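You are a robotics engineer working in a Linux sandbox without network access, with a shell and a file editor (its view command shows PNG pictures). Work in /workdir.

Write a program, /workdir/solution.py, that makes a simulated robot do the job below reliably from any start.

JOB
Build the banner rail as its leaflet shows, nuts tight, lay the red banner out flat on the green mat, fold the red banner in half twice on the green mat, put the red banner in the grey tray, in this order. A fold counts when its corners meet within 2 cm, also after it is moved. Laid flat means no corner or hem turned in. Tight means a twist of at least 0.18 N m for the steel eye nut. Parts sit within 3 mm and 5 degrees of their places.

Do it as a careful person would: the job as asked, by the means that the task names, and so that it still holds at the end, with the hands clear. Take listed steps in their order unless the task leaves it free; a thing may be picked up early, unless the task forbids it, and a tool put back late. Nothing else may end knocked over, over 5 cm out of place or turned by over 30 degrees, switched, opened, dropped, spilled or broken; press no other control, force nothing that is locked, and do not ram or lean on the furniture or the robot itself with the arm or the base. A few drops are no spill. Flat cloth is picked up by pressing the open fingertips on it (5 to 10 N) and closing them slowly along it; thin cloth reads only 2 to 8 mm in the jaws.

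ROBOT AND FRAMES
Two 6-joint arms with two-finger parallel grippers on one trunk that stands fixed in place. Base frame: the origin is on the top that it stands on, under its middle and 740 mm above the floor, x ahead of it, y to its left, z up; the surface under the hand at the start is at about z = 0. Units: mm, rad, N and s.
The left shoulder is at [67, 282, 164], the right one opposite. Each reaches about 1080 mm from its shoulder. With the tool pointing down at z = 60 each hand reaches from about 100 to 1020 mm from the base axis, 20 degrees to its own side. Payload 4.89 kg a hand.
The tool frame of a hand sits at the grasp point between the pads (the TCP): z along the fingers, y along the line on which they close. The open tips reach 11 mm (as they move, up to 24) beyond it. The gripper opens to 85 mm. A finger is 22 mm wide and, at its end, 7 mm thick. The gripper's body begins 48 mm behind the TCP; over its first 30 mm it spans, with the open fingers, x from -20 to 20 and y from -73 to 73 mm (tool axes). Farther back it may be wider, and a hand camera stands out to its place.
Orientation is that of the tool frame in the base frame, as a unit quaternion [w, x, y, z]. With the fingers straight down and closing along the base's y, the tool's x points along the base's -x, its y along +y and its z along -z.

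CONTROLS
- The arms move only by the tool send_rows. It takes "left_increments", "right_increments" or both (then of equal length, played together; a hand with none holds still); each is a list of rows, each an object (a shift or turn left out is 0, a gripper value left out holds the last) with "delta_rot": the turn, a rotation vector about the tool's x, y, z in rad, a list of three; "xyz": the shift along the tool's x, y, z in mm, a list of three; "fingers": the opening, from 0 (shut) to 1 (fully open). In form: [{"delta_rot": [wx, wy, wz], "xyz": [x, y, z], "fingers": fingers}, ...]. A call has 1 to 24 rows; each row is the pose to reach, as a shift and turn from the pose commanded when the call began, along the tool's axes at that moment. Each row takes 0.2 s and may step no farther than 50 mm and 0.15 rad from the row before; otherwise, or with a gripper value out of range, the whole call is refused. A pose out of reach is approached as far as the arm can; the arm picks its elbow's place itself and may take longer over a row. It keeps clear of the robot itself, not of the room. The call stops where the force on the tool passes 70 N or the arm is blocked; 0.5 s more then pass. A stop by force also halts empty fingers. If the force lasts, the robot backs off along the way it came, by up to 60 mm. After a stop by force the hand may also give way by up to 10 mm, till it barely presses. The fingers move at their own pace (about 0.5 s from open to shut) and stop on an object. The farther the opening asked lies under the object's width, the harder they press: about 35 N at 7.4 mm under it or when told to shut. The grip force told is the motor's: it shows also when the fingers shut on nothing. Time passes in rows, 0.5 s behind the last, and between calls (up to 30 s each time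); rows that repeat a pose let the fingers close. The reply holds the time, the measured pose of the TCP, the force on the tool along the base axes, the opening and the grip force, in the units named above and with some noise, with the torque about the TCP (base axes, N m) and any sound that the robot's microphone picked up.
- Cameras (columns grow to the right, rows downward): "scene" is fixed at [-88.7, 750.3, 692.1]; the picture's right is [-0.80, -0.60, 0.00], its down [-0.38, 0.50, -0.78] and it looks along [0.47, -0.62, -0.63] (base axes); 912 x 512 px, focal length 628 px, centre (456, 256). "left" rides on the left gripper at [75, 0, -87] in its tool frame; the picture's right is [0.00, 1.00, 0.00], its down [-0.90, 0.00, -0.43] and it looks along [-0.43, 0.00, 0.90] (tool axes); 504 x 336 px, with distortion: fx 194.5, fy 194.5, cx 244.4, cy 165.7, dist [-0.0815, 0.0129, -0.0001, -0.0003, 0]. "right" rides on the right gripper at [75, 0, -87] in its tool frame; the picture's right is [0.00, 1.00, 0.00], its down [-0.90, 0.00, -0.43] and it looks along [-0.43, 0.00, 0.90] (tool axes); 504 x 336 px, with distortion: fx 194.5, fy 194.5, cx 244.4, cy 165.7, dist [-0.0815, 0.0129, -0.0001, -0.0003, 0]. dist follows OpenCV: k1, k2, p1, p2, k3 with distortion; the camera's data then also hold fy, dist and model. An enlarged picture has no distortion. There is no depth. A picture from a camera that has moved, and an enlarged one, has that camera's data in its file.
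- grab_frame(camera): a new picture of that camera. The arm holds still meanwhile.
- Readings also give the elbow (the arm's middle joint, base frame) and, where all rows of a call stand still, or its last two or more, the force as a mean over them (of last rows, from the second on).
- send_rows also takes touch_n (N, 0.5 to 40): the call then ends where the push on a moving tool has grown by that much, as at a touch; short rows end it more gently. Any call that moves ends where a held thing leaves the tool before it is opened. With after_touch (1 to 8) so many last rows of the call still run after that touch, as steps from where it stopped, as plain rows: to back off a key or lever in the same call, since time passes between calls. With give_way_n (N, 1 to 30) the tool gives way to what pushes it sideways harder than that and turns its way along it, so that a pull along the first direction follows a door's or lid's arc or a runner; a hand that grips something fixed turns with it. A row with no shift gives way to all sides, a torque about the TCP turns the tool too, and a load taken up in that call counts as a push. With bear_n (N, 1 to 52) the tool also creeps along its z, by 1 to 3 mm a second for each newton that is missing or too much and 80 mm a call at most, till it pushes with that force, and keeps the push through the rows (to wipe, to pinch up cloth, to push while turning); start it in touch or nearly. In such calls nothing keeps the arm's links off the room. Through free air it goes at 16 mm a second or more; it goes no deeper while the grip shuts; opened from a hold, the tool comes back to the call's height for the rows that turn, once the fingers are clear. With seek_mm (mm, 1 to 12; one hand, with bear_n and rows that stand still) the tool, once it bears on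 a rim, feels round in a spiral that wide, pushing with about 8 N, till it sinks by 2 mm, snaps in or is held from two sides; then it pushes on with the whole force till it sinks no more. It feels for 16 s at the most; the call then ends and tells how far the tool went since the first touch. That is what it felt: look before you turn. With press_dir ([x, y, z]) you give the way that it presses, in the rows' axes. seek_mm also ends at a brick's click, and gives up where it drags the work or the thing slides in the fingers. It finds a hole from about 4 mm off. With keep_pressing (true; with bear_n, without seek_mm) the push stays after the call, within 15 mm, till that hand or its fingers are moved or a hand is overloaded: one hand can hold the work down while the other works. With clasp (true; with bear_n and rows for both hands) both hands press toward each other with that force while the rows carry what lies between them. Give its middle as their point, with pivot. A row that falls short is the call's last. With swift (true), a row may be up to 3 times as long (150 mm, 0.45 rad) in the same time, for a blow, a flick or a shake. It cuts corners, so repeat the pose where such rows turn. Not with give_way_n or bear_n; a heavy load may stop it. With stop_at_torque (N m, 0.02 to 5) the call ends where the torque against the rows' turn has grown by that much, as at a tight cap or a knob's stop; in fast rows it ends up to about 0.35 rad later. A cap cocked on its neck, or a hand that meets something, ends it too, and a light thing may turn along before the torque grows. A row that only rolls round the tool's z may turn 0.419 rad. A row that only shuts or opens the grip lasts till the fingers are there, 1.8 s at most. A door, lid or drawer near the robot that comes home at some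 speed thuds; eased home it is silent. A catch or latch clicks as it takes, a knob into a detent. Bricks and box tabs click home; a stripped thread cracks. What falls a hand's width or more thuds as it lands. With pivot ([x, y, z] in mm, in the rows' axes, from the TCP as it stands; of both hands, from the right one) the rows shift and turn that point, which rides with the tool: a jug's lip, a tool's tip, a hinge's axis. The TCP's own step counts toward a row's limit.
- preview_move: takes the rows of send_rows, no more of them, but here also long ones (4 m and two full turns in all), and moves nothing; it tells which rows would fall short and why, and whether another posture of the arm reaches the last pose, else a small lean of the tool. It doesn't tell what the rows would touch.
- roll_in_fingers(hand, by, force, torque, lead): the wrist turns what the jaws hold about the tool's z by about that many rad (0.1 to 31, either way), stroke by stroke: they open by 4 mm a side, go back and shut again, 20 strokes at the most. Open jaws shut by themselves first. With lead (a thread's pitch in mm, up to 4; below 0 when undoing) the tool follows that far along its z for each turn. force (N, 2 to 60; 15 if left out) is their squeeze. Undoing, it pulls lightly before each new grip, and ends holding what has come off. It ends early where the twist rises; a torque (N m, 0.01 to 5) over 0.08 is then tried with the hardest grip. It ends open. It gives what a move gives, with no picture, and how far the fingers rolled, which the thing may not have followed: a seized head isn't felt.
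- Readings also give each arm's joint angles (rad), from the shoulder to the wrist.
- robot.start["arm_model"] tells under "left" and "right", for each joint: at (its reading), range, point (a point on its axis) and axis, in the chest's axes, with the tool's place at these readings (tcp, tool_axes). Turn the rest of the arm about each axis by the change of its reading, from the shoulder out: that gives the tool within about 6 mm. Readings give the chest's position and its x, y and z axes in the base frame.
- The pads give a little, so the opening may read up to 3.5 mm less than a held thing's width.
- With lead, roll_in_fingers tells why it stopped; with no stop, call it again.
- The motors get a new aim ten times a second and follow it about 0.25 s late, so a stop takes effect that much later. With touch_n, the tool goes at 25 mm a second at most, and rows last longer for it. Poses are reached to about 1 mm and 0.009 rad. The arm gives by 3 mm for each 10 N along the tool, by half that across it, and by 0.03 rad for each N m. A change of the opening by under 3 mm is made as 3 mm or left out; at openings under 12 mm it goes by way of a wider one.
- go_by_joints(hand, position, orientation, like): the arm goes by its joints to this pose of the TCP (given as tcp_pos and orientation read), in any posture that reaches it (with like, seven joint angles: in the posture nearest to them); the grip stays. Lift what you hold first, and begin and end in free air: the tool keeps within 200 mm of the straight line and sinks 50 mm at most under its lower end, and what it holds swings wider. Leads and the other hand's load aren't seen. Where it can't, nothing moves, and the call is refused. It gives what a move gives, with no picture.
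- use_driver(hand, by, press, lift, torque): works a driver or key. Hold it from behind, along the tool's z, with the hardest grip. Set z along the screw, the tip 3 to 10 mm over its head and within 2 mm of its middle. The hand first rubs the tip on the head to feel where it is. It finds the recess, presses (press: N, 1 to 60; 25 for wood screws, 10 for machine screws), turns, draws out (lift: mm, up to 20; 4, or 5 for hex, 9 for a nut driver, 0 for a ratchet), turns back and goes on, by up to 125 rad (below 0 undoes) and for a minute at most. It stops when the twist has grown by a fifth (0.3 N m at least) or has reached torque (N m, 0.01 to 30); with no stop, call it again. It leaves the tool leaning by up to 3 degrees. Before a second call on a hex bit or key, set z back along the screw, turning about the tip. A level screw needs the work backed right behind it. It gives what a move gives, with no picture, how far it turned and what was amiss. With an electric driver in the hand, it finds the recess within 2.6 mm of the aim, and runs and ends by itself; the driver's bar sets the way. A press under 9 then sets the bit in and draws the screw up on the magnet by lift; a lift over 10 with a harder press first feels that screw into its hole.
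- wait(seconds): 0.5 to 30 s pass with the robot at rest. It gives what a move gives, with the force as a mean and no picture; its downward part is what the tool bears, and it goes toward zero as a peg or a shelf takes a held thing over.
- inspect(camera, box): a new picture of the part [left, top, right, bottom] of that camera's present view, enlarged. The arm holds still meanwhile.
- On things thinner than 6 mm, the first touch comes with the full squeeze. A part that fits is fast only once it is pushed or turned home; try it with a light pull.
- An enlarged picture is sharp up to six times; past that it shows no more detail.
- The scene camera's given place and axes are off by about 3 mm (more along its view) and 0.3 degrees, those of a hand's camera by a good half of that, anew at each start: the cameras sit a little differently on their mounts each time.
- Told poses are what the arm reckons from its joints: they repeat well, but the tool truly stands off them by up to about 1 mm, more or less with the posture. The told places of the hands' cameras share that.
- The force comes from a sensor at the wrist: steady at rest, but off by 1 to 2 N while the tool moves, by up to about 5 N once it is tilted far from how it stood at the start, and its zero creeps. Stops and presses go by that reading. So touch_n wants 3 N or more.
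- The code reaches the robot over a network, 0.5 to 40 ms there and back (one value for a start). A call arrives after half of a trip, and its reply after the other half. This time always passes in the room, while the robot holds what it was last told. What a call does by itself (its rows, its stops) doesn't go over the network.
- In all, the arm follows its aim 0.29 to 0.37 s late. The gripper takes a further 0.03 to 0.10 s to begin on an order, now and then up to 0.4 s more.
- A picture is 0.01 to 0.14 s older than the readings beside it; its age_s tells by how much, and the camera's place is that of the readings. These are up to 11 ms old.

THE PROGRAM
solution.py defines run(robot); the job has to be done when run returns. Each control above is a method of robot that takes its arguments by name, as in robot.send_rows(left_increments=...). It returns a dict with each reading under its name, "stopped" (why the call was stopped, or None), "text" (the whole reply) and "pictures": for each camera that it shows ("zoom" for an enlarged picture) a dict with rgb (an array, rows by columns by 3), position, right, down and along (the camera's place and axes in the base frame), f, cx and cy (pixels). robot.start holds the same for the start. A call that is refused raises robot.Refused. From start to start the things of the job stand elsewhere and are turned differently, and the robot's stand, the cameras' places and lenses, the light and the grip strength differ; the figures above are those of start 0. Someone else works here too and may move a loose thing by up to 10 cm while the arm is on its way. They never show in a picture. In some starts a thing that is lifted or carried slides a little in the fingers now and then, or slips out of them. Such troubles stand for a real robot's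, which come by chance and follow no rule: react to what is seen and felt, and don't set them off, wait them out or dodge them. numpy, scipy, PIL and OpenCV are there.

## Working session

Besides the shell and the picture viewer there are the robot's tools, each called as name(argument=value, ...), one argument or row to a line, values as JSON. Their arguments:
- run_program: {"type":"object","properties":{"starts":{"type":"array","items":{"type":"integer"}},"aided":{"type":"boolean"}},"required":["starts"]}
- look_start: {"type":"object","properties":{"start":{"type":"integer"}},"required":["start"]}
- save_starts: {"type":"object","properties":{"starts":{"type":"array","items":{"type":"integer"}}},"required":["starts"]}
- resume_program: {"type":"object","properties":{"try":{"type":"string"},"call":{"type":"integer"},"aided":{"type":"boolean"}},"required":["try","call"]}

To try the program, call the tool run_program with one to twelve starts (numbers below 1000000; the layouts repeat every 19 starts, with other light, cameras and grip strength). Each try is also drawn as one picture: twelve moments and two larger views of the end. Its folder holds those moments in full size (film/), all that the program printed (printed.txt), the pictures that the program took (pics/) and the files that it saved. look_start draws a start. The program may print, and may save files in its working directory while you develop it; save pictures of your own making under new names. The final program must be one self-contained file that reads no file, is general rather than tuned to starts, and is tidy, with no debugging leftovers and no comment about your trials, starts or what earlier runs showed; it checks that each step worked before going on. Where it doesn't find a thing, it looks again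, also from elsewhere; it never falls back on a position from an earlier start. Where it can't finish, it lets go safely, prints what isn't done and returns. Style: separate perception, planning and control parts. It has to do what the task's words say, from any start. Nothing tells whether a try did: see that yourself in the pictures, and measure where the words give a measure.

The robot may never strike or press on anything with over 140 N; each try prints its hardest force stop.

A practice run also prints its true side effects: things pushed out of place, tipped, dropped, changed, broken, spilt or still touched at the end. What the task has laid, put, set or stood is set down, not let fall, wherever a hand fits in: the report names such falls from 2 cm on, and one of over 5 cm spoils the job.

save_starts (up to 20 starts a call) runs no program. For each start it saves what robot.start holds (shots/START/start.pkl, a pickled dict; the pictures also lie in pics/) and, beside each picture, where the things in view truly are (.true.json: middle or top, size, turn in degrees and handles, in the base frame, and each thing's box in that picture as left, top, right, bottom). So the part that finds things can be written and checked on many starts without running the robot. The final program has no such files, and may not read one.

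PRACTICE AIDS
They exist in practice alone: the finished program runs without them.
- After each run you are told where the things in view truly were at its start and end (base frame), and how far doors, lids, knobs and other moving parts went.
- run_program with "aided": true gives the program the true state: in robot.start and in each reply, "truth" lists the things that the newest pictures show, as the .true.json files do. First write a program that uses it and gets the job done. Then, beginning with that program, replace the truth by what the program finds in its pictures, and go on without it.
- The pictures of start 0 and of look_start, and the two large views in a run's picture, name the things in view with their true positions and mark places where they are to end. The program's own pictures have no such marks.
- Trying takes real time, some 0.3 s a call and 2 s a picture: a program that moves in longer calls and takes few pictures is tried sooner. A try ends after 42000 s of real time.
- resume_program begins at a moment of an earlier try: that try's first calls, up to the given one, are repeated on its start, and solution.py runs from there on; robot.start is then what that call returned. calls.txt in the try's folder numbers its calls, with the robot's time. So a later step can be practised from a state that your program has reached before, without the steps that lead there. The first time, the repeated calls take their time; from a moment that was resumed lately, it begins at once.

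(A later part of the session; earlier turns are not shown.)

run_program(
  starts=[2024,2025,2026,2027,2028,2029,2030,2031,2032,2033,2034,2035],
)

```text
start 2024: the program ran to its end; ended at 510 s after 535 calls; force stops 0; side effects: none; picture: runs/091_start2024/film.png
truly, at the start (base frame, mm): black clamp strip middle [373.0, 311.0, 5.0], turned -3.0 degrees; white nylon spacer middle [296.0, 388.0, 5.0], turned -124.0 degrees; white nylon spacer middle [523.0, 387.0, 5.0], turned 88.0 degrees; steel eye nut middle [79.0, 264.0, 8.0], turned -94.0 degrees; steel eye nut middle [383.0, 373.0, 8.0], turned -99.0 degrees; red banner middle [320.0, -47.0, 24.0], its own corners [[256.0, -169.0, 4.0], [353.0, -109.0, 8.0], [435.0, -65.0, 4.0], [280.0, 10.0, 51.0]], 22% lying open; green mat top [372.0, -100.0, 3.0], turned -90.0 degrees; grey tray top [331.0, -548.0, 4.0], turned -96.0 degrees; banner rail leaflet middle [646.0, 218.0, 133.0], turned -89.0 degrees; banner rail middle [372.0, 235.0, 29.0], turned 0.0 degrees
truly, at the end (base frame, mm): black clamp strip middle [372.0, 235.0, 29.0], turned 0.0 degrees; white nylon spacer middle [257.0, 234.0, 38.0], turned 178.0 degrees; white nylon spacer middle [236.0, 234.0, 38.0], turned 54.0 degrees; steel eye nut middle [79.0, 264.0, 8.0], turned -94.0 degrees; steel eye nut middle [383.0, 373.0, 8.0], turned -99.0 degrees; red banner middle [310.0, -48.0, 20.0], its own corners [[257.0, -170.0, 4.0], [352.0, -112.0, 8.0], [425.0, -55.0, 4.0], [265.0, -3.0, 21.0]], 23% lying open; green mat top [372.0, -100.0, 3.0], turned -90.0 degrees; grey tray top [331.0, -548.0, 4.0], turned -96.0 degrees; banner rail middle [372.0, 234.0, 29.0], turned 0.0 degrees; banner rail leaflet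 middle [646.0, 218.0, 133.0], turned -89.0 degrees
trying again: the fingers missed the flat spacer
trying again: the flat spacer is no longer where it was seen
trying again: the tipped spacer is no longer where it was seen
trying again: the tipped spacer is no longer where it was seen
trying again: the tipped spacer is no longer where it was seen
trying again: the tipped spacer is no longer where it was seen
trying again: the tipped spacer is no longer where it was seen
trying again: the tipped spacer is no longer where it was seen
trying again: the tipped spacer is no longer where it was seen
trying again: the tipped spacer is no longer where it was seen
trying again: the tipped spacer is no longer where it was seen
trying again: the tipped spacer is no longer where it was seen
trying again: the tipped spacer is no longer where it was seen
trying again: the fingers missed the tipped spacer
not done: the rail, and laying out, folding and putting away the banner (a spacer is not on its stud)

start 2025: the program ran to its end; ended at 1133 s after 748 calls; force stops 0; side effects: none; picture: runs/091_start2025/film.png
truly, at the start (base frame, mm): black clamp strip middle [342.0, 320.0, 5.0], turned 4.0 degrees; white nylon spacer middle [219.0, 421.0, 5.0], turned -105.0 degrees; white nylon spacer middle [376.0, 406.0, 5.0], turned -48.0 degrees; steel eye nut middle [328.0, 385.0, 8.0], turned 74.0 degrees; steel eye nut middle [450.0, 418.0, 8.0], turned -160.0 degrees; red banner middle [399.0, -164.0, 27.0], its own corners [[323.0, -252.0, 4.0], [410.0, -221.0, 4.0], [537.0, -193.0, 4.0], [370.0, -95.0, 33.0]], 21% lying open; green mat top [372.0, -100.0, 3.0], turned -90.0 degrees; banner rail leaflet middle [644.0, 200.0, 133.0], turned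 -90.0 degrees; banner rail middle [372.0, 235.0, 29.0], turned 0.0 degrees
truly, at the end (base frame, mm): black clamp strip middle [370.0, 235.0, 28.0], turned 0.0 degrees; white nylon spacer middle [542.0, 222.0, 10.0], turned -165.0 degrees; white nylon spacer middle [256.0, 235.0, 38.0], turned -77.0 degrees; steel eye nut middle [256.0, 236.0, 63.0], turned -37.0 degrees; steel eye nut middle [486.0, 235.0, 63.0], turned 6.0 degrees; red banner middle [472.0, -543.0, 10.0], its own corners [[578.0, -599.0, 6.0], [568.0, -610.0, 14.0], [574.0, -605.0, 14.0], [577.0, -601.0, 5.0]], 25% lying open; green mat top [372.0, -100.0, 3.0], turned -90.0 degrees; grey tray top [443.0, -546.0, 4.0], turned -91.0 degrees; banner rail middle [371.0, 236.0, 29.0], turned 0.0 degrees; grey tray middle [443.0, -546.0, 18.0], turned -91.0 degrees; banner rail leaflet middle [651.0, 203.0, 133.0], turned -89.0 degrees
trying again: the nut did not go on
trying again: the nut did not go on
trying again: the nut did not go on
trying again: the banner slipped out of the right hand
trying again: the banner slipped out of the left hand
done: the rail is built and the banner lies folded in the tray

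start 2026: the program ran to its end; ended at 482 s after 385 calls; force stops 0; side effects: none; picture: runs/091_start2026/film.png
truly, at the start (base frame, mm): black clamp strip middle [364.0, 271.0, 5.0], turned -1.0 degrees; white nylon spacer middle [446.0, 372.0, 5.0], turned 63.0 degrees; white nylon spacer middle [176.0, 391.0, 5.0], turned -85.0 degrees; steel eye nut middle [37.0, 172.0, 8.0], turned -7.0 degrees; steel eye nut middle [375.0, 348.0, 8.0], turned 125.0 degrees; red banner middle [367.0, -94.0, 25.0], its own corners [[288.0, -198.0, 4.0], [391.0, -157.0, 4.0], [525.0, -120.0, 6.0], [369.0, -22.0, 29.0]], 23% lying open; green mat top [372.0, -150.0, 3.0], turned -90.0 degrees; grey tray top [401.0, -581.0, 4.0], turned -84.0 degrees; banner rail leaflet middle [644.0, 150.0, 133.0], turned -90.0 degrees; banner rail middle [372.0, 185.0, 29.0], turned 0.0 degrees
truly, at the end (base frame, mm): black clamp strip middle [372.0, 187.0, 29.0], turned 0.0 degrees; white nylon spacer middle [217.0, 140.0, 5.0], turned 54.0 degrees; white nylon spacer middle [488.0, 186.0, 38.0], turned 112.0 degrees; steel eye nut middle [319.0, 138.0, 11.0], turned 85.0 degrees; steel eye nut middle [282.0, 150.0, 15.0], turned 10.0 degrees; red banner middle [367.0, -94.0, 25.0], its own corners [[288.0, -198.0, 4.0], [391.0, -157.0, 4.0], [525.0, -120.0, 6.0], [369.0, -22.0, 29.0]], 23% lying open; green mat top [372.0, -150.0, 3.0], turned -90.0 degrees; grey tray top [401.0, -581.0, 4.0], turned -84.0 degrees
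trying again: the fingers missed the flat spacer
trying again: the flat spacer is no longer where it was seen
trying again: the nut did not go on
trying again: the nut did not come tight
trying again: the nut did not go on
trying again: the nut did not go on
trying again: the nut did not go on
trying again: the nut did not go on
trying again: the nut did not go on
trying again: the nut did not come tight
trying again: the standing nut is no longer where it was seen
trying again: the standing nut is no longer where it was seen
trying again: the standing nut is no longer where it was seen
not done: the rail, and laying out, folding and putting away the banner (no nut was found)

start 2027: the program ran to its end; ended at 543 s after 330 calls; force stops 0; side effects: none; picture: runs/091_start2027/film.png
truly, at the start (base frame, mm): black clamp strip middle [297.0, 254.0, 5.0], turned 179.0 degrees; white nylon spacer middle [365.0, 319.0, 5.0], turned 155.0 degrees; white nylon spacer middle [40.0, 226.0, 5.0], turned -77.0 degrees; steel eye nut middle [259.0, 411.0, 8.0], turned 128.0 degrees; steel eye nut middle [90.0, 282.0, 8.0], turned 79.0 degrees; red banner middle [314.0, -169.0, 24.0], its own corners [[216.0, -249.0, 4.0], [309.0, -219.0, 4.0], [466.0, -239.0, 4.0], [333.0, -106.0, 39.0]], 24% lying open; grey tray top [319.0, -582.0, 4.0], turned -82.0 degrees; banner rail leaflet middle [594.0, 150.0, 133.0], turned -90.0 degrees; banner rail middle [322.0, 185.0, 29.0], turned 0.0 degrees
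truly, at the end (base frame, mm): black clamp strip middle [322.0, 185.0, 28.0], turned 180.0 degrees; white nylon spacer middle [207.0, 185.0, 38.0], turned 73.0 degrees; steel eye nut middle [437.0, 184.0, 63.0], turned -4.0 degrees; steel eye nut middle [207.0, 184.0, 63.0], turned -3.0 degrees; red banner middle [343.0, -579.0, 11.0], its own corners [[459.0, -621.0, 9.0], [452.0, -624.0, 5.0], [453.0, -625.0, 7.0], [450.0, -634.0, 8.0]], 24% lying open; green mat top [322.0, -150.0, 3.0], turned -90.0 degrees; grey tray top [319.0, -582.0, 4.0], turned -82.0 degrees; banner rail middle [322.0, 184.0, 29.0], turned 0.0 degrees; grey tray middle [319.0, -582.0, 18.0], turned -82.0 degrees; banner rail leaflet middle [594.0, 150.0, 133.0], turned -90.0 degrees
done: the rail is built and the banner lies folded in the tray

start 2028: the program ran to its end; ended at 566 s after 341 calls; force stops 0; side effects: none; picture: runs/091_start2028/film.png
truly, at the start (base frame, mm): black clamp strip middle [323.0, 244.0, 5.0], turned -1.0 degrees; white nylon spacer middle [378.0, 402.0, 5.0], turned -44.0 degrees; steel eye nut middle [282.0, 403.0, 8.0], turned 101.0 degrees; steel eye nut middle [423.0, 355.0, 8.0], turned 171.0 degrees; red banner middle [326.0, -177.0, 23.0], its own corners [[211.0, -254.0, 4.0], [317.0, -257.0, 4.0], [479.0, -253.0, 4.0], [343.0, -102.0, 4.0]], 31% lying open; green mat top [322.0, -150.0, 3.0], turned -90.0 degrees; grey tray top [358.0, -594.0, 4.0], turned -96.0 degrees; banner rail leaflet middle [594.0, 150.0, 133.0], turned -90.0 degrees; banner rail middle [322.0, 185.0, 29.0], turned 0.0 degrees
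truly, at the end (base frame, mm): black clamp strip middle [321.0, 186.0, 28.0], turned 0.0 degrees; white nylon spacer middle [436.0, 185.0, 38.0], turned -106.0 degrees; steel eye nut middle [436.0, 185.0, 63.0], turned 0.0 degrees; steel eye nut middle [206.0, 186.0, 63.0], turned 179.0 degrees; red banner middle [386.0, -598.0, 9.0], its own corners [[486.0, -668.0, 10.0], [483.0, -669.0, 5.0], [486.0, -668.0, 6.0], [481.0, -672.0, 8.0]], 26% lying open; green mat top [322.0, -150.0, 3.0], turned -90.0 degrees; grey tray top [358.0, -594.0, 4.0], turned -96.0 degrees; banner rail middle [321.0, 185.0, 29.0], turned 0.0 degrees; grey tray middle [358.0, -594.0, 18.0], turned -96.0 degrees; banner rail leaflet middle [594.0, 150.0, 133.0], turned -90.0 degrees
trying again: the standing nut slipped
done: the rail is built and the banner lies folded in the tray

start 2029: the program ran to its end; ended at 724 s after 471 calls; force stops 0; side effects: none; picture: runs/091_start2029/film.png
truly, at the start (base frame, mm): black clamp strip middle [300.0, 311.0, 5.0], turned 4.0 degrees; white nylon spacer middle [300.0, 430.0, 5.0], turned 51.0 degrees; white nylon spacer middle [260.0, 397.0, 5.0], turned -105.0 degrees; steel eye nut middle [381.0, 442.0, 8.0], turned -59.0 degrees; steel eye nut middle [477.0, 400.0, 8.0], turned 154.0 degrees; red banner middle [340.0, -57.0, 23.0], its own corners [[254.0, -171.0, 4.0], [360.0, -141.0, 4.0], [504.0, -59.0, 4.0], [342.0, 12.0, 29.0]], 24% lying open; green mat top [372.0, -100.0, 3.0], turned -90.0 degrees; grey tray top [465.0, -527.0, 4.0], turned -78.0 degrees; banner rail leaflet middle [644.0, 200.0, 133.0], turned -90.0 degrees; banner rail middle [372.0, 235.0, 29.0], turned 0.0 degrees
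truly, at the end (base frame, mm): black clamp strip middle [371.0, 235.0, 28.0], turned 0.0 degrees; steel eye nut middle [486.0, 235.0, 63.0], turned 0.0 degrees; steel eye nut middle [256.0, 236.0, 63.0], turned -16.0 degrees; red banner middle [490.0, -522.0, 10.0], its own corners [[608.0, -547.0, 10.0], [606.0, -555.0, 5.0], [605.0, -553.0, 7.0], [604.0, -559.0, 8.0]], 26% lying open; green mat top [372.0, -100.0, 3.0], turned -90.0 degrees; grey tray top [465.0, -527.0, 4.0], turned -78.0 degrees; banner rail middle [371.0, 235.0, 29.0], turned 0.0 degrees; grey tray middle [465.0, -527.0, 18.0], turned -78.0 degrees; banner rail leaflet middle [644.0, 200.0, 133.0], turned -90.0 degrees
trying again: a move was cut short: stopped in row 4 (right hand): the held thing left the tool; the commanded pose is now the measured one
trying again: the fingers missed the flat spacer
trying again: the flat spacer is no longer where it was seen
trying again: a move was cut short: stopped in row 6 (right hand): the held thing left the tool; the commanded pose is now the measured one
done: the rail is built and the banner lies folded in the tray

start 2030: the program ran to its end; ended at 955 s after 569 calls; force stops 0; side effects: none; picture: runs/091_start2030/film.png
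truly, at the start (base frame, mm): black clamp strip middle [372.0, 307.0, 5.0], turned 0.0 degrees; white nylon spacer middle [538.0, 456.0, 5.0], turned -4.0 degrees; steel eye nut middle [387.0, 450.0, 8.0], turned 37.0 degrees; steel eye nut middle [263.0, 356.0, 8.0], turned 108.0 degrees; red banner middle [349.0, -110.0, 24.0], its own corners [[230.0, -148.0, 4.0], [325.0, -173.0, 4.0], [469.0, -217.0, 4.0], [399.0, -54.0, 20.0]], 23% lying open; green mat top [372.0, -100.0, 3.0], turned -90.0 degrees; grey tray top [461.0, -539.0, 4.0], turned -93.0 degrees; banner rail leaflet middle [644.0, 200.0, 133.0], turned -90.0 degrees; banner rail middle [372.0, 235.0, 29.0], turned 0.0 degrees
truly, at the end (base frame, mm): black clamp strip middle [374.0, 236.0, 28.0], turned 0.0 degrees; white nylon spacer middle [258.0, 236.0, 38.0], turned -127.0 degrees; white nylon spacer middle [488.0, 236.0, 38.0], turned -50.0 degrees; steel eye nut middle [488.0, 236.0, 63.0], turned 0.0 degrees; steel eye nut middle [258.0, 236.0, 63.0], turned 0.0 degrees; red banner middle [492.0, -545.0, 8.0], its own corners [[588.0, -622.0, 14.0], [584.0, -616.0, 20.0], [591.0, -609.0, 15.0], [588.0, -621.0, 5.0]], 26% lying open; green mat top [372.0, -100.0, 3.0], turned -90.0 degrees; grey tray top [461.0, -539.0, 4.0], turned -93.0 degrees; banner rail middle [373.0, 236.0, 29.0], turned 0.0 degrees; grey tray middle [461.0, -539.0, 18.0], turned -93.0 degrees; banner rail leaflet middle [644.0, 200.0, 133.0], turned -90.0 degrees
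done: the rail is built and the banner lies folded in the tray

start 2031: the program ran to its end; ended at 582 s after 363 calls; force stops 0; side effects: none; picture: runs/091_start2031/film.png
truly, at the start (base frame, mm): black clamp strip middle [303.0, 340.0, 5.0], turned 4.0 degrees; white nylon spacer middle [214.0, 421.0, 5.0], turned 60.0 degrees; white nylon spacer middle [422.0, 392.0, 5.0], turned 169.0 degrees; steel eye nut middle [490.0, 322.0, 8.0], turned 15.0 degrees; steel eye nut middle [407.0, 451.0, 8.0], turned 106.0 degrees; red banner middle [354.0, -109.0, 25.0], its own corners [[235.0, -165.0, 4.0], [343.0, -169.0, 5.0], [484.0, -204.0, 4.0], [401.0, -43.0, 16.0]], 25% lying open; green mat top [372.0, -100.0, 3.0], turned -90.0 degrees; grey tray top [475.0, -522.0, 4.0], turned -70.0 degrees; banner rail leaflet middle [644.0, 200.0, 133.0], turned -90.0 degrees; banner rail middle [372.0, 235.0, 29.0], turned 0.0 degrees
truly, at the end (base frame, mm): black clamp strip middle [373.0, 235.0, 28.0], turned 0.0 degrees; white nylon spacer middle [487.0, 235.0, 38.0], turned -120.0 degrees; white nylon spacer middle [258.0, 236.0, 38.0], turned 120.0 degrees; steel eye nut middle [258.0, 236.0, 63.0], turned -2.0 degrees; steel eye nut middle [488.0, 234.0, 63.0], turned -2.0 degrees; red banner middle [499.0, -507.0, 9.0], its own corners [[619.0, -525.0, 12.0], [619.0, -528.0, 5.0], [619.0, -527.0, 7.0], [614.0, -538.0, 5.0]], 26% lying open; green mat top [372.0, -100.0, 3.0], turned -90.0 degrees; grey tray top [475.0, -522.0, 4.0], turned -70.0 degrees; banner rail middle [373.0, 235.0, 29.0], turned 0.0 degrees; grey tray middle [475.0, -522.0, 18.0], turned -70.0 degrees; banner rail leaflet middle [644.0, 200.0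, 133.0], turned -90.0 degrees
trying again: the fingers missed the standing nut
trying again: the standing nut is no longer where it was seen
done: the rail is built and the banner lies folded in the tray

start 2032: the program ran to its end; ended at 646 s after 398 calls; force stops 0; side effects: none; picture: runs/091_start2032/film.png
truly, at the start (base frame, mm): black clamp strip middle [372.0, 307.0, 5.0], turned 0.0 degrees; white nylon spacer middle [177.0, 214.0, 5.0], turned -117.0 degrees; white nylon spacer middle [449.0, 355.0, 5.0], turned -151.0 degrees; steel eye nut middle [250.0, 361.0, 8.0], turned -32.0 degrees; steel eye nut middle [279.0, 450.0, 8.0], turned 72.0 degrees; red banner middle [447.0, -120.0, 23.0], its own corners [[352.0, -218.0, 4.0], [455.0, -202.0, 4.0], [529.0, -165.0, 4.0], [427.0, 10.0, 4.0]], 28% lying open; green mat top [372.0, -100.0, 3.0], turned -90.0 degrees; grey tray top [329.0, -503.0, 4.0], turned -95.0 degrees; banner rail leaflet middle [644.0, 200.0, 133.0], turned -90.0 degrees; banner rail middle [372.0, 235.0, 29.0], turned 0.0 degrees
truly, at the end (base frame, mm): black clamp strip middle [374.0, 236.0, 28.0], turned 0.0 degrees; white nylon spacer middle [258.0, 236.0, 38.0], turned -172.0 degrees; white nylon spacer middle [488.0, 235.0, 38.0], turned 135.0 degrees; steel eye nut middle [258.0, 236.0, 63.0], turned 1.0 degrees; steel eye nut middle [488.0, 235.0, 63.0], turned 0.0 degrees; red banner middle [357.0, -505.0, 9.0], its own corners [[461.0, -568.0, 14.0], [463.0, -566.0, 7.0], [464.0, -568.0, 9.0], [457.0, -572.0, 13.0]], 26% lying open; green mat top [372.0, -100.0, 3.0], turned -90.0 degrees; grey tray top [329.0, -503.0, 4.0], turned -95.0 degrees; banner rail middle [373.0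, 235.0, 29.0], turned 0.0 degrees; grey tray middle [329.0, -503.0, 18.0], turned -95.0 degrees; banner rail leaflet middle [644.0, 200.0, 133.0], turned -90.0 degrees
done: the rail is built and the banner lies folded in the tray

start 2033: the program ran to its end; ended at 574 s after 356 calls; force stops 0; side effects: none; picture: runs/091_start2033/film.png
truly, at the start (base frame, mm): black clamp strip middle [348.0, 297.0, 5.0], turned 1.0 degrees; white nylon spacer middle [368.0, 423.0, 5.0], turned 15.0 degrees; steel eye nut middle [274.0, 437.0, 8.0], turned 161.0 degrees; steel eye nut middle [389.0, 364.0, 8.0], turned 29.0 degrees; red banner middle [347.0, -36.0, 23.0], its own corners [[218.0, -102.0, 4.0], [331.0, -54.0, 4.0], [498.0, -105.0, 4.0], [369.0, 24.0, 39.0]], 24% lying open; green mat top [372.0, -100.0, 3.0], turned -90.0 degrees; grey tray top [327.0, -535.0, 4.0], turned -103.0 degrees; banner rail leaflet middle [644.0, 200.0, 133.0], turned -90.0 degrees
truly, at the end (base frame, mm): black clamp strip middle [371.0, 234.0, 28.0], turned 0.0 degrees; white nylon spacer middle [486.0, 234.0, 38.0], turned -51.0 degrees; steel eye nut middle [486.0, 235.0, 63.0], turned -2.0 degrees; steel eye nut middle [256.0, 234.0, 63.0], turned -1.0 degrees; red banner middle [348.0, -538.0, 11.0], its own corners [[453.0, -598.0, 10.0], [448.0, -607.0, 5.0], [449.0, -608.0, 7.0], [445.0, -611.0, 7.0]], 26% lying open; green mat top [372.0, -100.0, 3.0], turned -90.0 degrees; grey tray top [327.0, -535.0, 4.0], turned -103.0 degrees; banner rail middle [371.0, 234.0, 29.0], turned 0.0 degrees; grey tray middle [327.0, -535.0, 18.0], turned -103.0 degrees; banner rail leaflet middle [644.0, 200.0, 133.0], turned -90.0 degrees
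trying again: the fingers missed the strip
done: the rail is built and the banner lies folded in the tray

start 2034: the program ran to its end; ended at 573 s after 350 calls; force stops 0; side effects: none; picture: runs/091_start2034/film.png
truly, at the start (base frame, mm): black clamp strip middle [274.0, 326.0, 5.0], turned 2.0 degrees; white nylon spacer middle [481.0, 351.0, 5.0], turned 51.0 degrees; white nylon spacer middle [385.0, 391.0, 5.0], turned -67.0 degrees; steel eye nut middle [201.0, 441.0, 8.0], turned -91.0 degrees; steel eye nut middle [267.0, 393.0, 8.0], turned -107.0 degrees; red banner middle [366.0, -69.0, 24.0], its own corners [[283.0, -182.0, 4.0], [388.0, -138.0, 4.0], [530.0, -93.0, 4.0], [363.0, -4.0, 37.0]], 23% lying open; green mat top [372.0, -100.0, 3.0], turned -90.0 degrees; grey tray top [387.0, -535.0, 4.0], turned -96.0 degrees; banner rail leaflet middle [648.0, 215.0, 133.0], turned -91.0 degrees
truly, at the end (base frame, mm): black clamp strip middle [371.0, 236.0, 28.0], turned 0.0 degrees; white nylon spacer middle [257.0, 236.0, 38.0], turned 1.0 degrees; white nylon spacer middle [487.0, 235.0, 38.0], turned -131.0 degrees; steel eye nut middle [486.0, 236.0, 63.0], turned 2.0 degrees; steel eye nut middle [256.0, 236.0, 63.0], turned 3.0 degrees; red banner middle [416.0, -536.0, 10.0], its own corners [[514.0, -604.0, 11.0], [512.0, -608.0, 5.0], [514.0, -606.0, 7.0], [504.0, -615.0, 6.0]], 26% lying open; green mat top [372.0, -100.0, 3.0], turned -90.0 degrees; grey tray top [387.0, -535.0, 4.0], turned -96.0 degrees; banner rail middle [372.0, 236.0, 29.0], turned 0.0 degrees; grey tray middle [387.0, -535.0, 18.0], turned -96.0 degrees; banner rail leaflet middle [648.0, 215.0, 133.0], turned -91.0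 degrees
done: the rail is built and the banner lies folded in the tray

start 2035: the program ran to its end; ended at 889 s after 526 calls; force stops 1, the hardest at 92 N; side effects: none; picture: runs/091_start2035/film.png
truly, at the start (base frame, mm): black clamp strip middle [368.0, 299.0, 5.0], turned -2.0 degrees; white nylon spacer middle [593.0, 460.0, 5.0], turned 127.0 degrees; white nylon spacer middle [242.0, 399.0, 5.0], turned -10.0 degrees; steel eye nut middle [485.0, 400.0, 8.0], turned 90.0 degrees; steel eye nut middle [328.0, 450.0, 8.0], turned 117.0 degrees; red banner middle [361.0, -112.0, 27.0], its own corners [[287.0, -202.0, 4.0], [369.0, -169.0, 4.0], [480.0, -174.0, 7.0], [373.0, -75.0, 52.0]], 21% lying open; green mat top [372.0, -100.0, 3.0], turned -90.0 degrees; grey tray top [452.0, -519.0, 4.0], turned -91.0 degrees; banner rail leaflet middle [644.0, 200.0, 133.0], turned -90.0 degrees; banner rail middle [372.0, 235.0, 29.0], turned 0.0 degrees
truly, at the end (base frame, mm): black clamp strip middle [371.0, 235.0, 28.0], turned 0.0 degrees; white nylon spacer middle [487.0, 234.0, 38.0], turned -40.0 degrees; steel eye nut middle [256.0, 236.0, 63.0], turned 0.0 degrees; steel eye nut middle [486.0, 234.0, 63.0], turned -5.0 degrees; red banner middle [476.0, -521.0, 10.0], its own corners [[577.0, -580.0, 23.0], [574.0, -587.0, 23.0], [578.0, -573.0, 28.0], [573.0, -569.0, 5.0]], 26% lying open; green mat top [372.0, -100.0, 3.0], turned -90.0 degrees; grey tray top [452.0, -519.0, 4.0], turned -91.0 degrees; banner rail middle [371.0, 235.0, 29.0], turned 0.0 degrees; grey tray middle [452.0, -519.0, 18.0], turned -91.0 degrees; banner rail leaflet middle [644.0, 200.0, 133.0], turned -90.0 degrees
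done: the rail is built and the banner lies folded in the tray
```

```bash
cd /workdir && ls runs/091_start2024 runs/091_start2024/pics | head -100; cat dev/du.py; head -c 1500 runs/091_start2024/calls.txt
```

```text
runs/091_start2024:
calls.txt
film
film.png
pics
printed.txt
solution.py

runs/091_start2024/pics:
000_left.json
000_left.png
000_right.json
000_right.png
000_scene.json
000_scene.png
001_left.json
001_left.png
002_right.json
002_right.png
004_right.json
004_right.png
007_zoom.json
007_zoom.png
008_zoom.json
008_zoom.png
009_zoom.json
009_zoom.png
010_zoom.json
010_zoom.png
011_zoom.json
011_zoom.png
012_zoom.json
012_zoom.png
015_zoom.json
015_zoom.png
016_zoom.json
016_zoom.png
017_zoom.json
017_zoom.png
018_zoom.json
018_zoom.png
019_zoom.json
019_zoom.png
020_zoom.json
020_zoom.png
023_zoom.json
023_zoom.png
025_zoom.json
025_zoom.png
027_zoom.json
027_zoom.png
030_zoom.json
030_zoom.png
032_zoom.json
032_zoom.png
036_zoom.json
036_zoom.png
039_zoom.json
039_zoom.png
041_zoom.json
041_zoom.png
043_zoom.json
043_zoom.png
047_zoom.json
047_zoom.png
060_zoom.json
060_zoom.png
062_zoom.json
062_zoom.png
066_zoom.json
066_zoom.png
074_zoom.json
074_zoom.png
078_zoom.json
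078_zoom.png
080_zoom.json
080_zoom.png
083_zoom.json
083_zoom.png
084_zoom.json
084_zoom.png
085_zoom.json
085_zoom.png
086_zoom.json
086_zoom.png
087_zoom.json
087_zoom.png
088_zoom.json
088_zoom.png
091_zoom.json
091_zoom.png
105_zoom.json
105_zoom.png
119_zoom.json
119_zoom.png
123_zoom.json
123_zoom.png
137_zoom.json
137_zoom.png
139_zoom.json
import sys
L=[l.split() for l in open(sys.argv[1]+'/calls.txt')]
t=0; out=[]
for l in L:
    n,tt,c=int(l[0]),float(l[1]),l[3]
    out.append('%d:%s%.1f'%(n,{'send_rows':'','inspect':'I','preview_move':'P','grab_frame':'G'}.get(c,c),tt-t)); t=tt
lo,hi=int(sys.argv[2]),int(sys.argv[3])
for i in range(lo-1,min(hi,len(out)),20): print('[%ss]'%L[i][1],' '.join(out[i:min(i+20,hi)]))
1 0.0 s grab_frame
2 0.0 s grab_frame
3 3.8 s send_rows
4 3.8 s grab_frame
5 6.2 s send_rows
6 6.2 s inspect
7 6.2 s inspect
8 6.3 s inspect
9 6.9 s inspect
10 7.9 s inspect
11 8.9 s inspect
12 13.9 s send_rows
13 13.9 s inspect
14 13.9 s inspect
15 13.9 s inspect
16 14.8 s inspect
17 15.8 s inspect
18 17.8 s inspect
19 23.7 s send_rows
20 23.7 s inspect
21 25.6 s send_rows
22 25.6 s inspect
23 27.4 s send_rows
24 27.4 s inspect
25 29.2 s send_rows
26 29.2 s inspect
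27 30.5 s send_rows
28 30.5 s inspect
29 30.6 s preview_move
30 30.6 s preview_move
31 33.6 s send_rows
32 33.6 s inspect
33 36.0 s send_rows
34 36.0 s inspect
35 38.2 s send_rows
36 38.3 s inspect
37 40.2 s send_rows
38 40.2 s inspect
39 40.4 s preview_move
40 41.8 s send_rows
41 41.8 s inspect
42 42.8 s send_rows
43 44.9 s send_rows
44 45.9 s send_rows
45 46.9 s send_rows
46 49.0 s send_rows
47 50.6 s send_rows
48 52.8 s send_rows
49 53.8 s send_rows
50 54.8 s send_rows
51 56.0 s send_rows
52 56.1 s inspect
53 57.7 s send_rows
54 57.8 s inspect
55 57.9 s preview_move
56 60.4 s send_rows
57 60.4 s inspect
58 62.2 s send_rows
59 64.3 s send_rows
60 65.3 s send_rows
61 66.3 s send_rows
62 67.3 s send_rows
63 69.1 s send_rows
64 69.1 s inspect
65 69.2 s preview_move
66 71.3 s send_rows
67 71.3 s inspect
68 75.3 s send_rows
69 75.3 s inspect
70 77.0 s send_rows
71 77.0 s inspect
72 77.0 s inspect
73 77.0 s inspect
74 77.1 s inspect
75 78.0 s inspect
76 78.8 s inspect
77 79.8 s preview_move
78 81.5 s send_rows
79 81.5
```

View /workdir/runs/091_start2024/film.png

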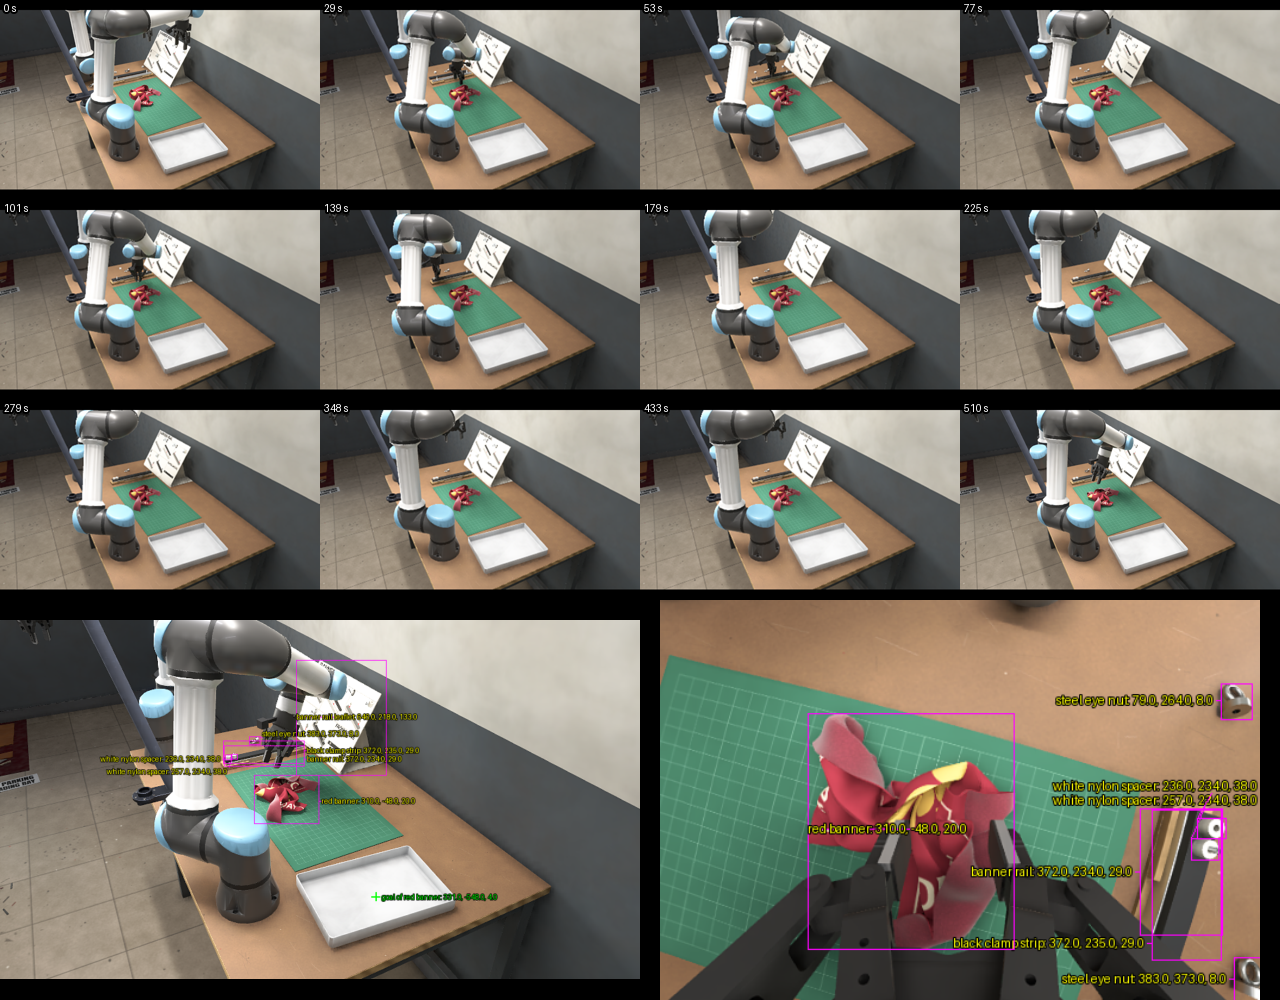

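```bash
cd /workdir && cat dev/pk.py; ls runs/091_start2024/pics/*.png | sed 's/.*\///' | tr '\n' ' ' | cut -c1-900; echo; python dev/du.py runs/091_start2024 40 160; cat runs/091_start2024/pics/060_zoom.json
```

```text
import sys,cv2,numpy as np,glob,os,pickle
def sheet(files,cols=3,scale=1.0,out='/workdir/view/a.png'):
    ims=[]
    for f in files:
        if f.endswith('.pkl'):
            d=pickle.load(open(f,'rb')); im=(cv2.imdecode(d['pic']['png'],1) if 'png' in d['pic'] else d['pic']['rgb'])[:,:,::-1].copy()
        else: im=cv2.imread(f)
        im=cv2.resize(im,(int(504*scale),int(504*scale*im.shape[0]/im.shape[1])),interpolation=cv2.INTER_AREA if scale<=1 else cv2.INTER_CUBIC)
        tag=[p for p in f.split('/') if 'start' in p]
        cv2.putText(im,(tag[0].split('start')[1] if tag else '')+' '+os.path.basename(f)[:-4],(4,14),0,0.45,(0,255,255),1)
        ims.append(im)
    H=max(i.shape[0] for i in ims)
    ims=[np.pad(i,((0,H-i.shape[0]),(0,0),(0,0))) for i in ims]
    while len(ims)%cols: ims.append(ims[0]*0)
    cv2.imwrite(out,np.vstack([np.hstack(ims[i:i+cols]) for i in range(0,len(ims),cols)]))
if __name__=='__main__':
    sheet(sys.argv[3:],int(sys.argv[1]),float(sys.argv[2]))
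000_left.png 000_right.png 000_scene.png 001_left.png 002_right.png 004_right.png 007_zoom.png 008_zoom.png 009_zoom.png 010_zoom.png 011_zoom.png 012_zoom.png 015_zoom.png 016_zoom.png 017_zoom.png 018_zoom.png 019_zoom.png 020_zoom.png 023_zoom.png 025_zoom.png 027_zoom.png 030_zoom.png 032_zoom.png 036_zoom.png 039_zoom.png 041_zoom.png 043_zoom.png 047_zoom.png 060_zoom.png 062_zoom.png 066_zoom.png 074_zoom.png 078_zoom.png 080_zoom.png 083_zoom.png 084_zoom.png 085_zoom.png 086_zoom.png 087_zoom.png 088_zoom.png 091_zoom.png 105_zoom.png 119_zoom.png 123_zoom.png 137_zoom.png 139_zoom.png 140_zoom.png 141_zoom.png 142_zoom.png 145_zoom.png 146_zoom.png 147_zoom.png 148_zoom.png 149_zoom.png 150_zoom.png 152_zoom.png 153_zoom.png 154_zoom.png 155_zoom.png 158_zoom.png 159_zoom.png 160_zoom.png 162_zoom.png 163_zoom.png 164_zoom.png 166_zoom.png 167_zoom.png 168_zoom.png 172_zoom.png

[41.8s] 40:1.4 41:I0.0 42:1.0 43:2.1 44:1.0 45:1.0 46:2.1 47:1.6 48:2.2 49:1.0 50:1.0 51:1.2 52:I0.1 53:1.6 54:I0.1 55:P0.1 56:2.5 57:I0.0 58:1.8 59:2.1
[65.3s] 60:1.0 61:1.0 62:1.0 63:1.8 64:I0.0 65:P0.1 66:2.1 67:I0.0 68:4.0 69:I0.0 70:1.7 71:I0.0 72:I0.0 73:I0.0 74:I0.1 75:I0.9 76:I0.8 77:P1.0 78:1.7 79:I0.0
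[83.3s] 80:1.8 81:2.1 82:1.0 83:1.0 84:2.4 85:1.7 86:1.0 87:1.0 88:P0.1 89:1.4 90:I0.0 91:1.8 92:2.0 93:1.0 94:1.1 95:1.6 96:1.6 97:1.1 98:10.0 99:1.0
[117.2s] 100:1.0 101:1.9 102:I0.0 103:P0.2 104:2.0 105:I0.0 106:2.0 107:2.0 108:1.1 109:1.0 110:1.8 111:1.7 112:1.1 113:6.7 114:1.0 115:1.0 116:1.0 117:I0.0 118:1.8 119:I0.0
[143.5s] 120:I0.0 121:I0.0 122:I0.1 123:3.9 124:I0.1 125:I0.0 126:I0.0 127:I0.1 128:I0.8 129:I1.8 130:3.9 131:I0.0 132:I0.1 133:I0.0 134:I0.0 135:3.9 136:I0.1 137:I0.0 138:I0.0 139:4.0
[162.3s] 140:I0.0 141:I0.0 142:I0.0 143:3.1 144:I0.1 145:I0.0 146:I0.0 147:P1.8 148:2.0 149:I0.1 150:3.7 151:I0.0 152:1.7 153:I0.0 154:I0.0 155:I0.0 156:I0.1 157:4.0 158:I0.0 159:I0.0
[178.9s] 160:I0.0
{"position": [200.0, 234.7, 203.7], "right": [-0.0059, 1.0, -0.0041], "down": [0.9035, 0.0071, 0.4284], "along": [0.4284, -0.0012, -0.9036], "f": 940.8, "cx": 247.3, "cy": 286.8, "age_s": 0.047}
```

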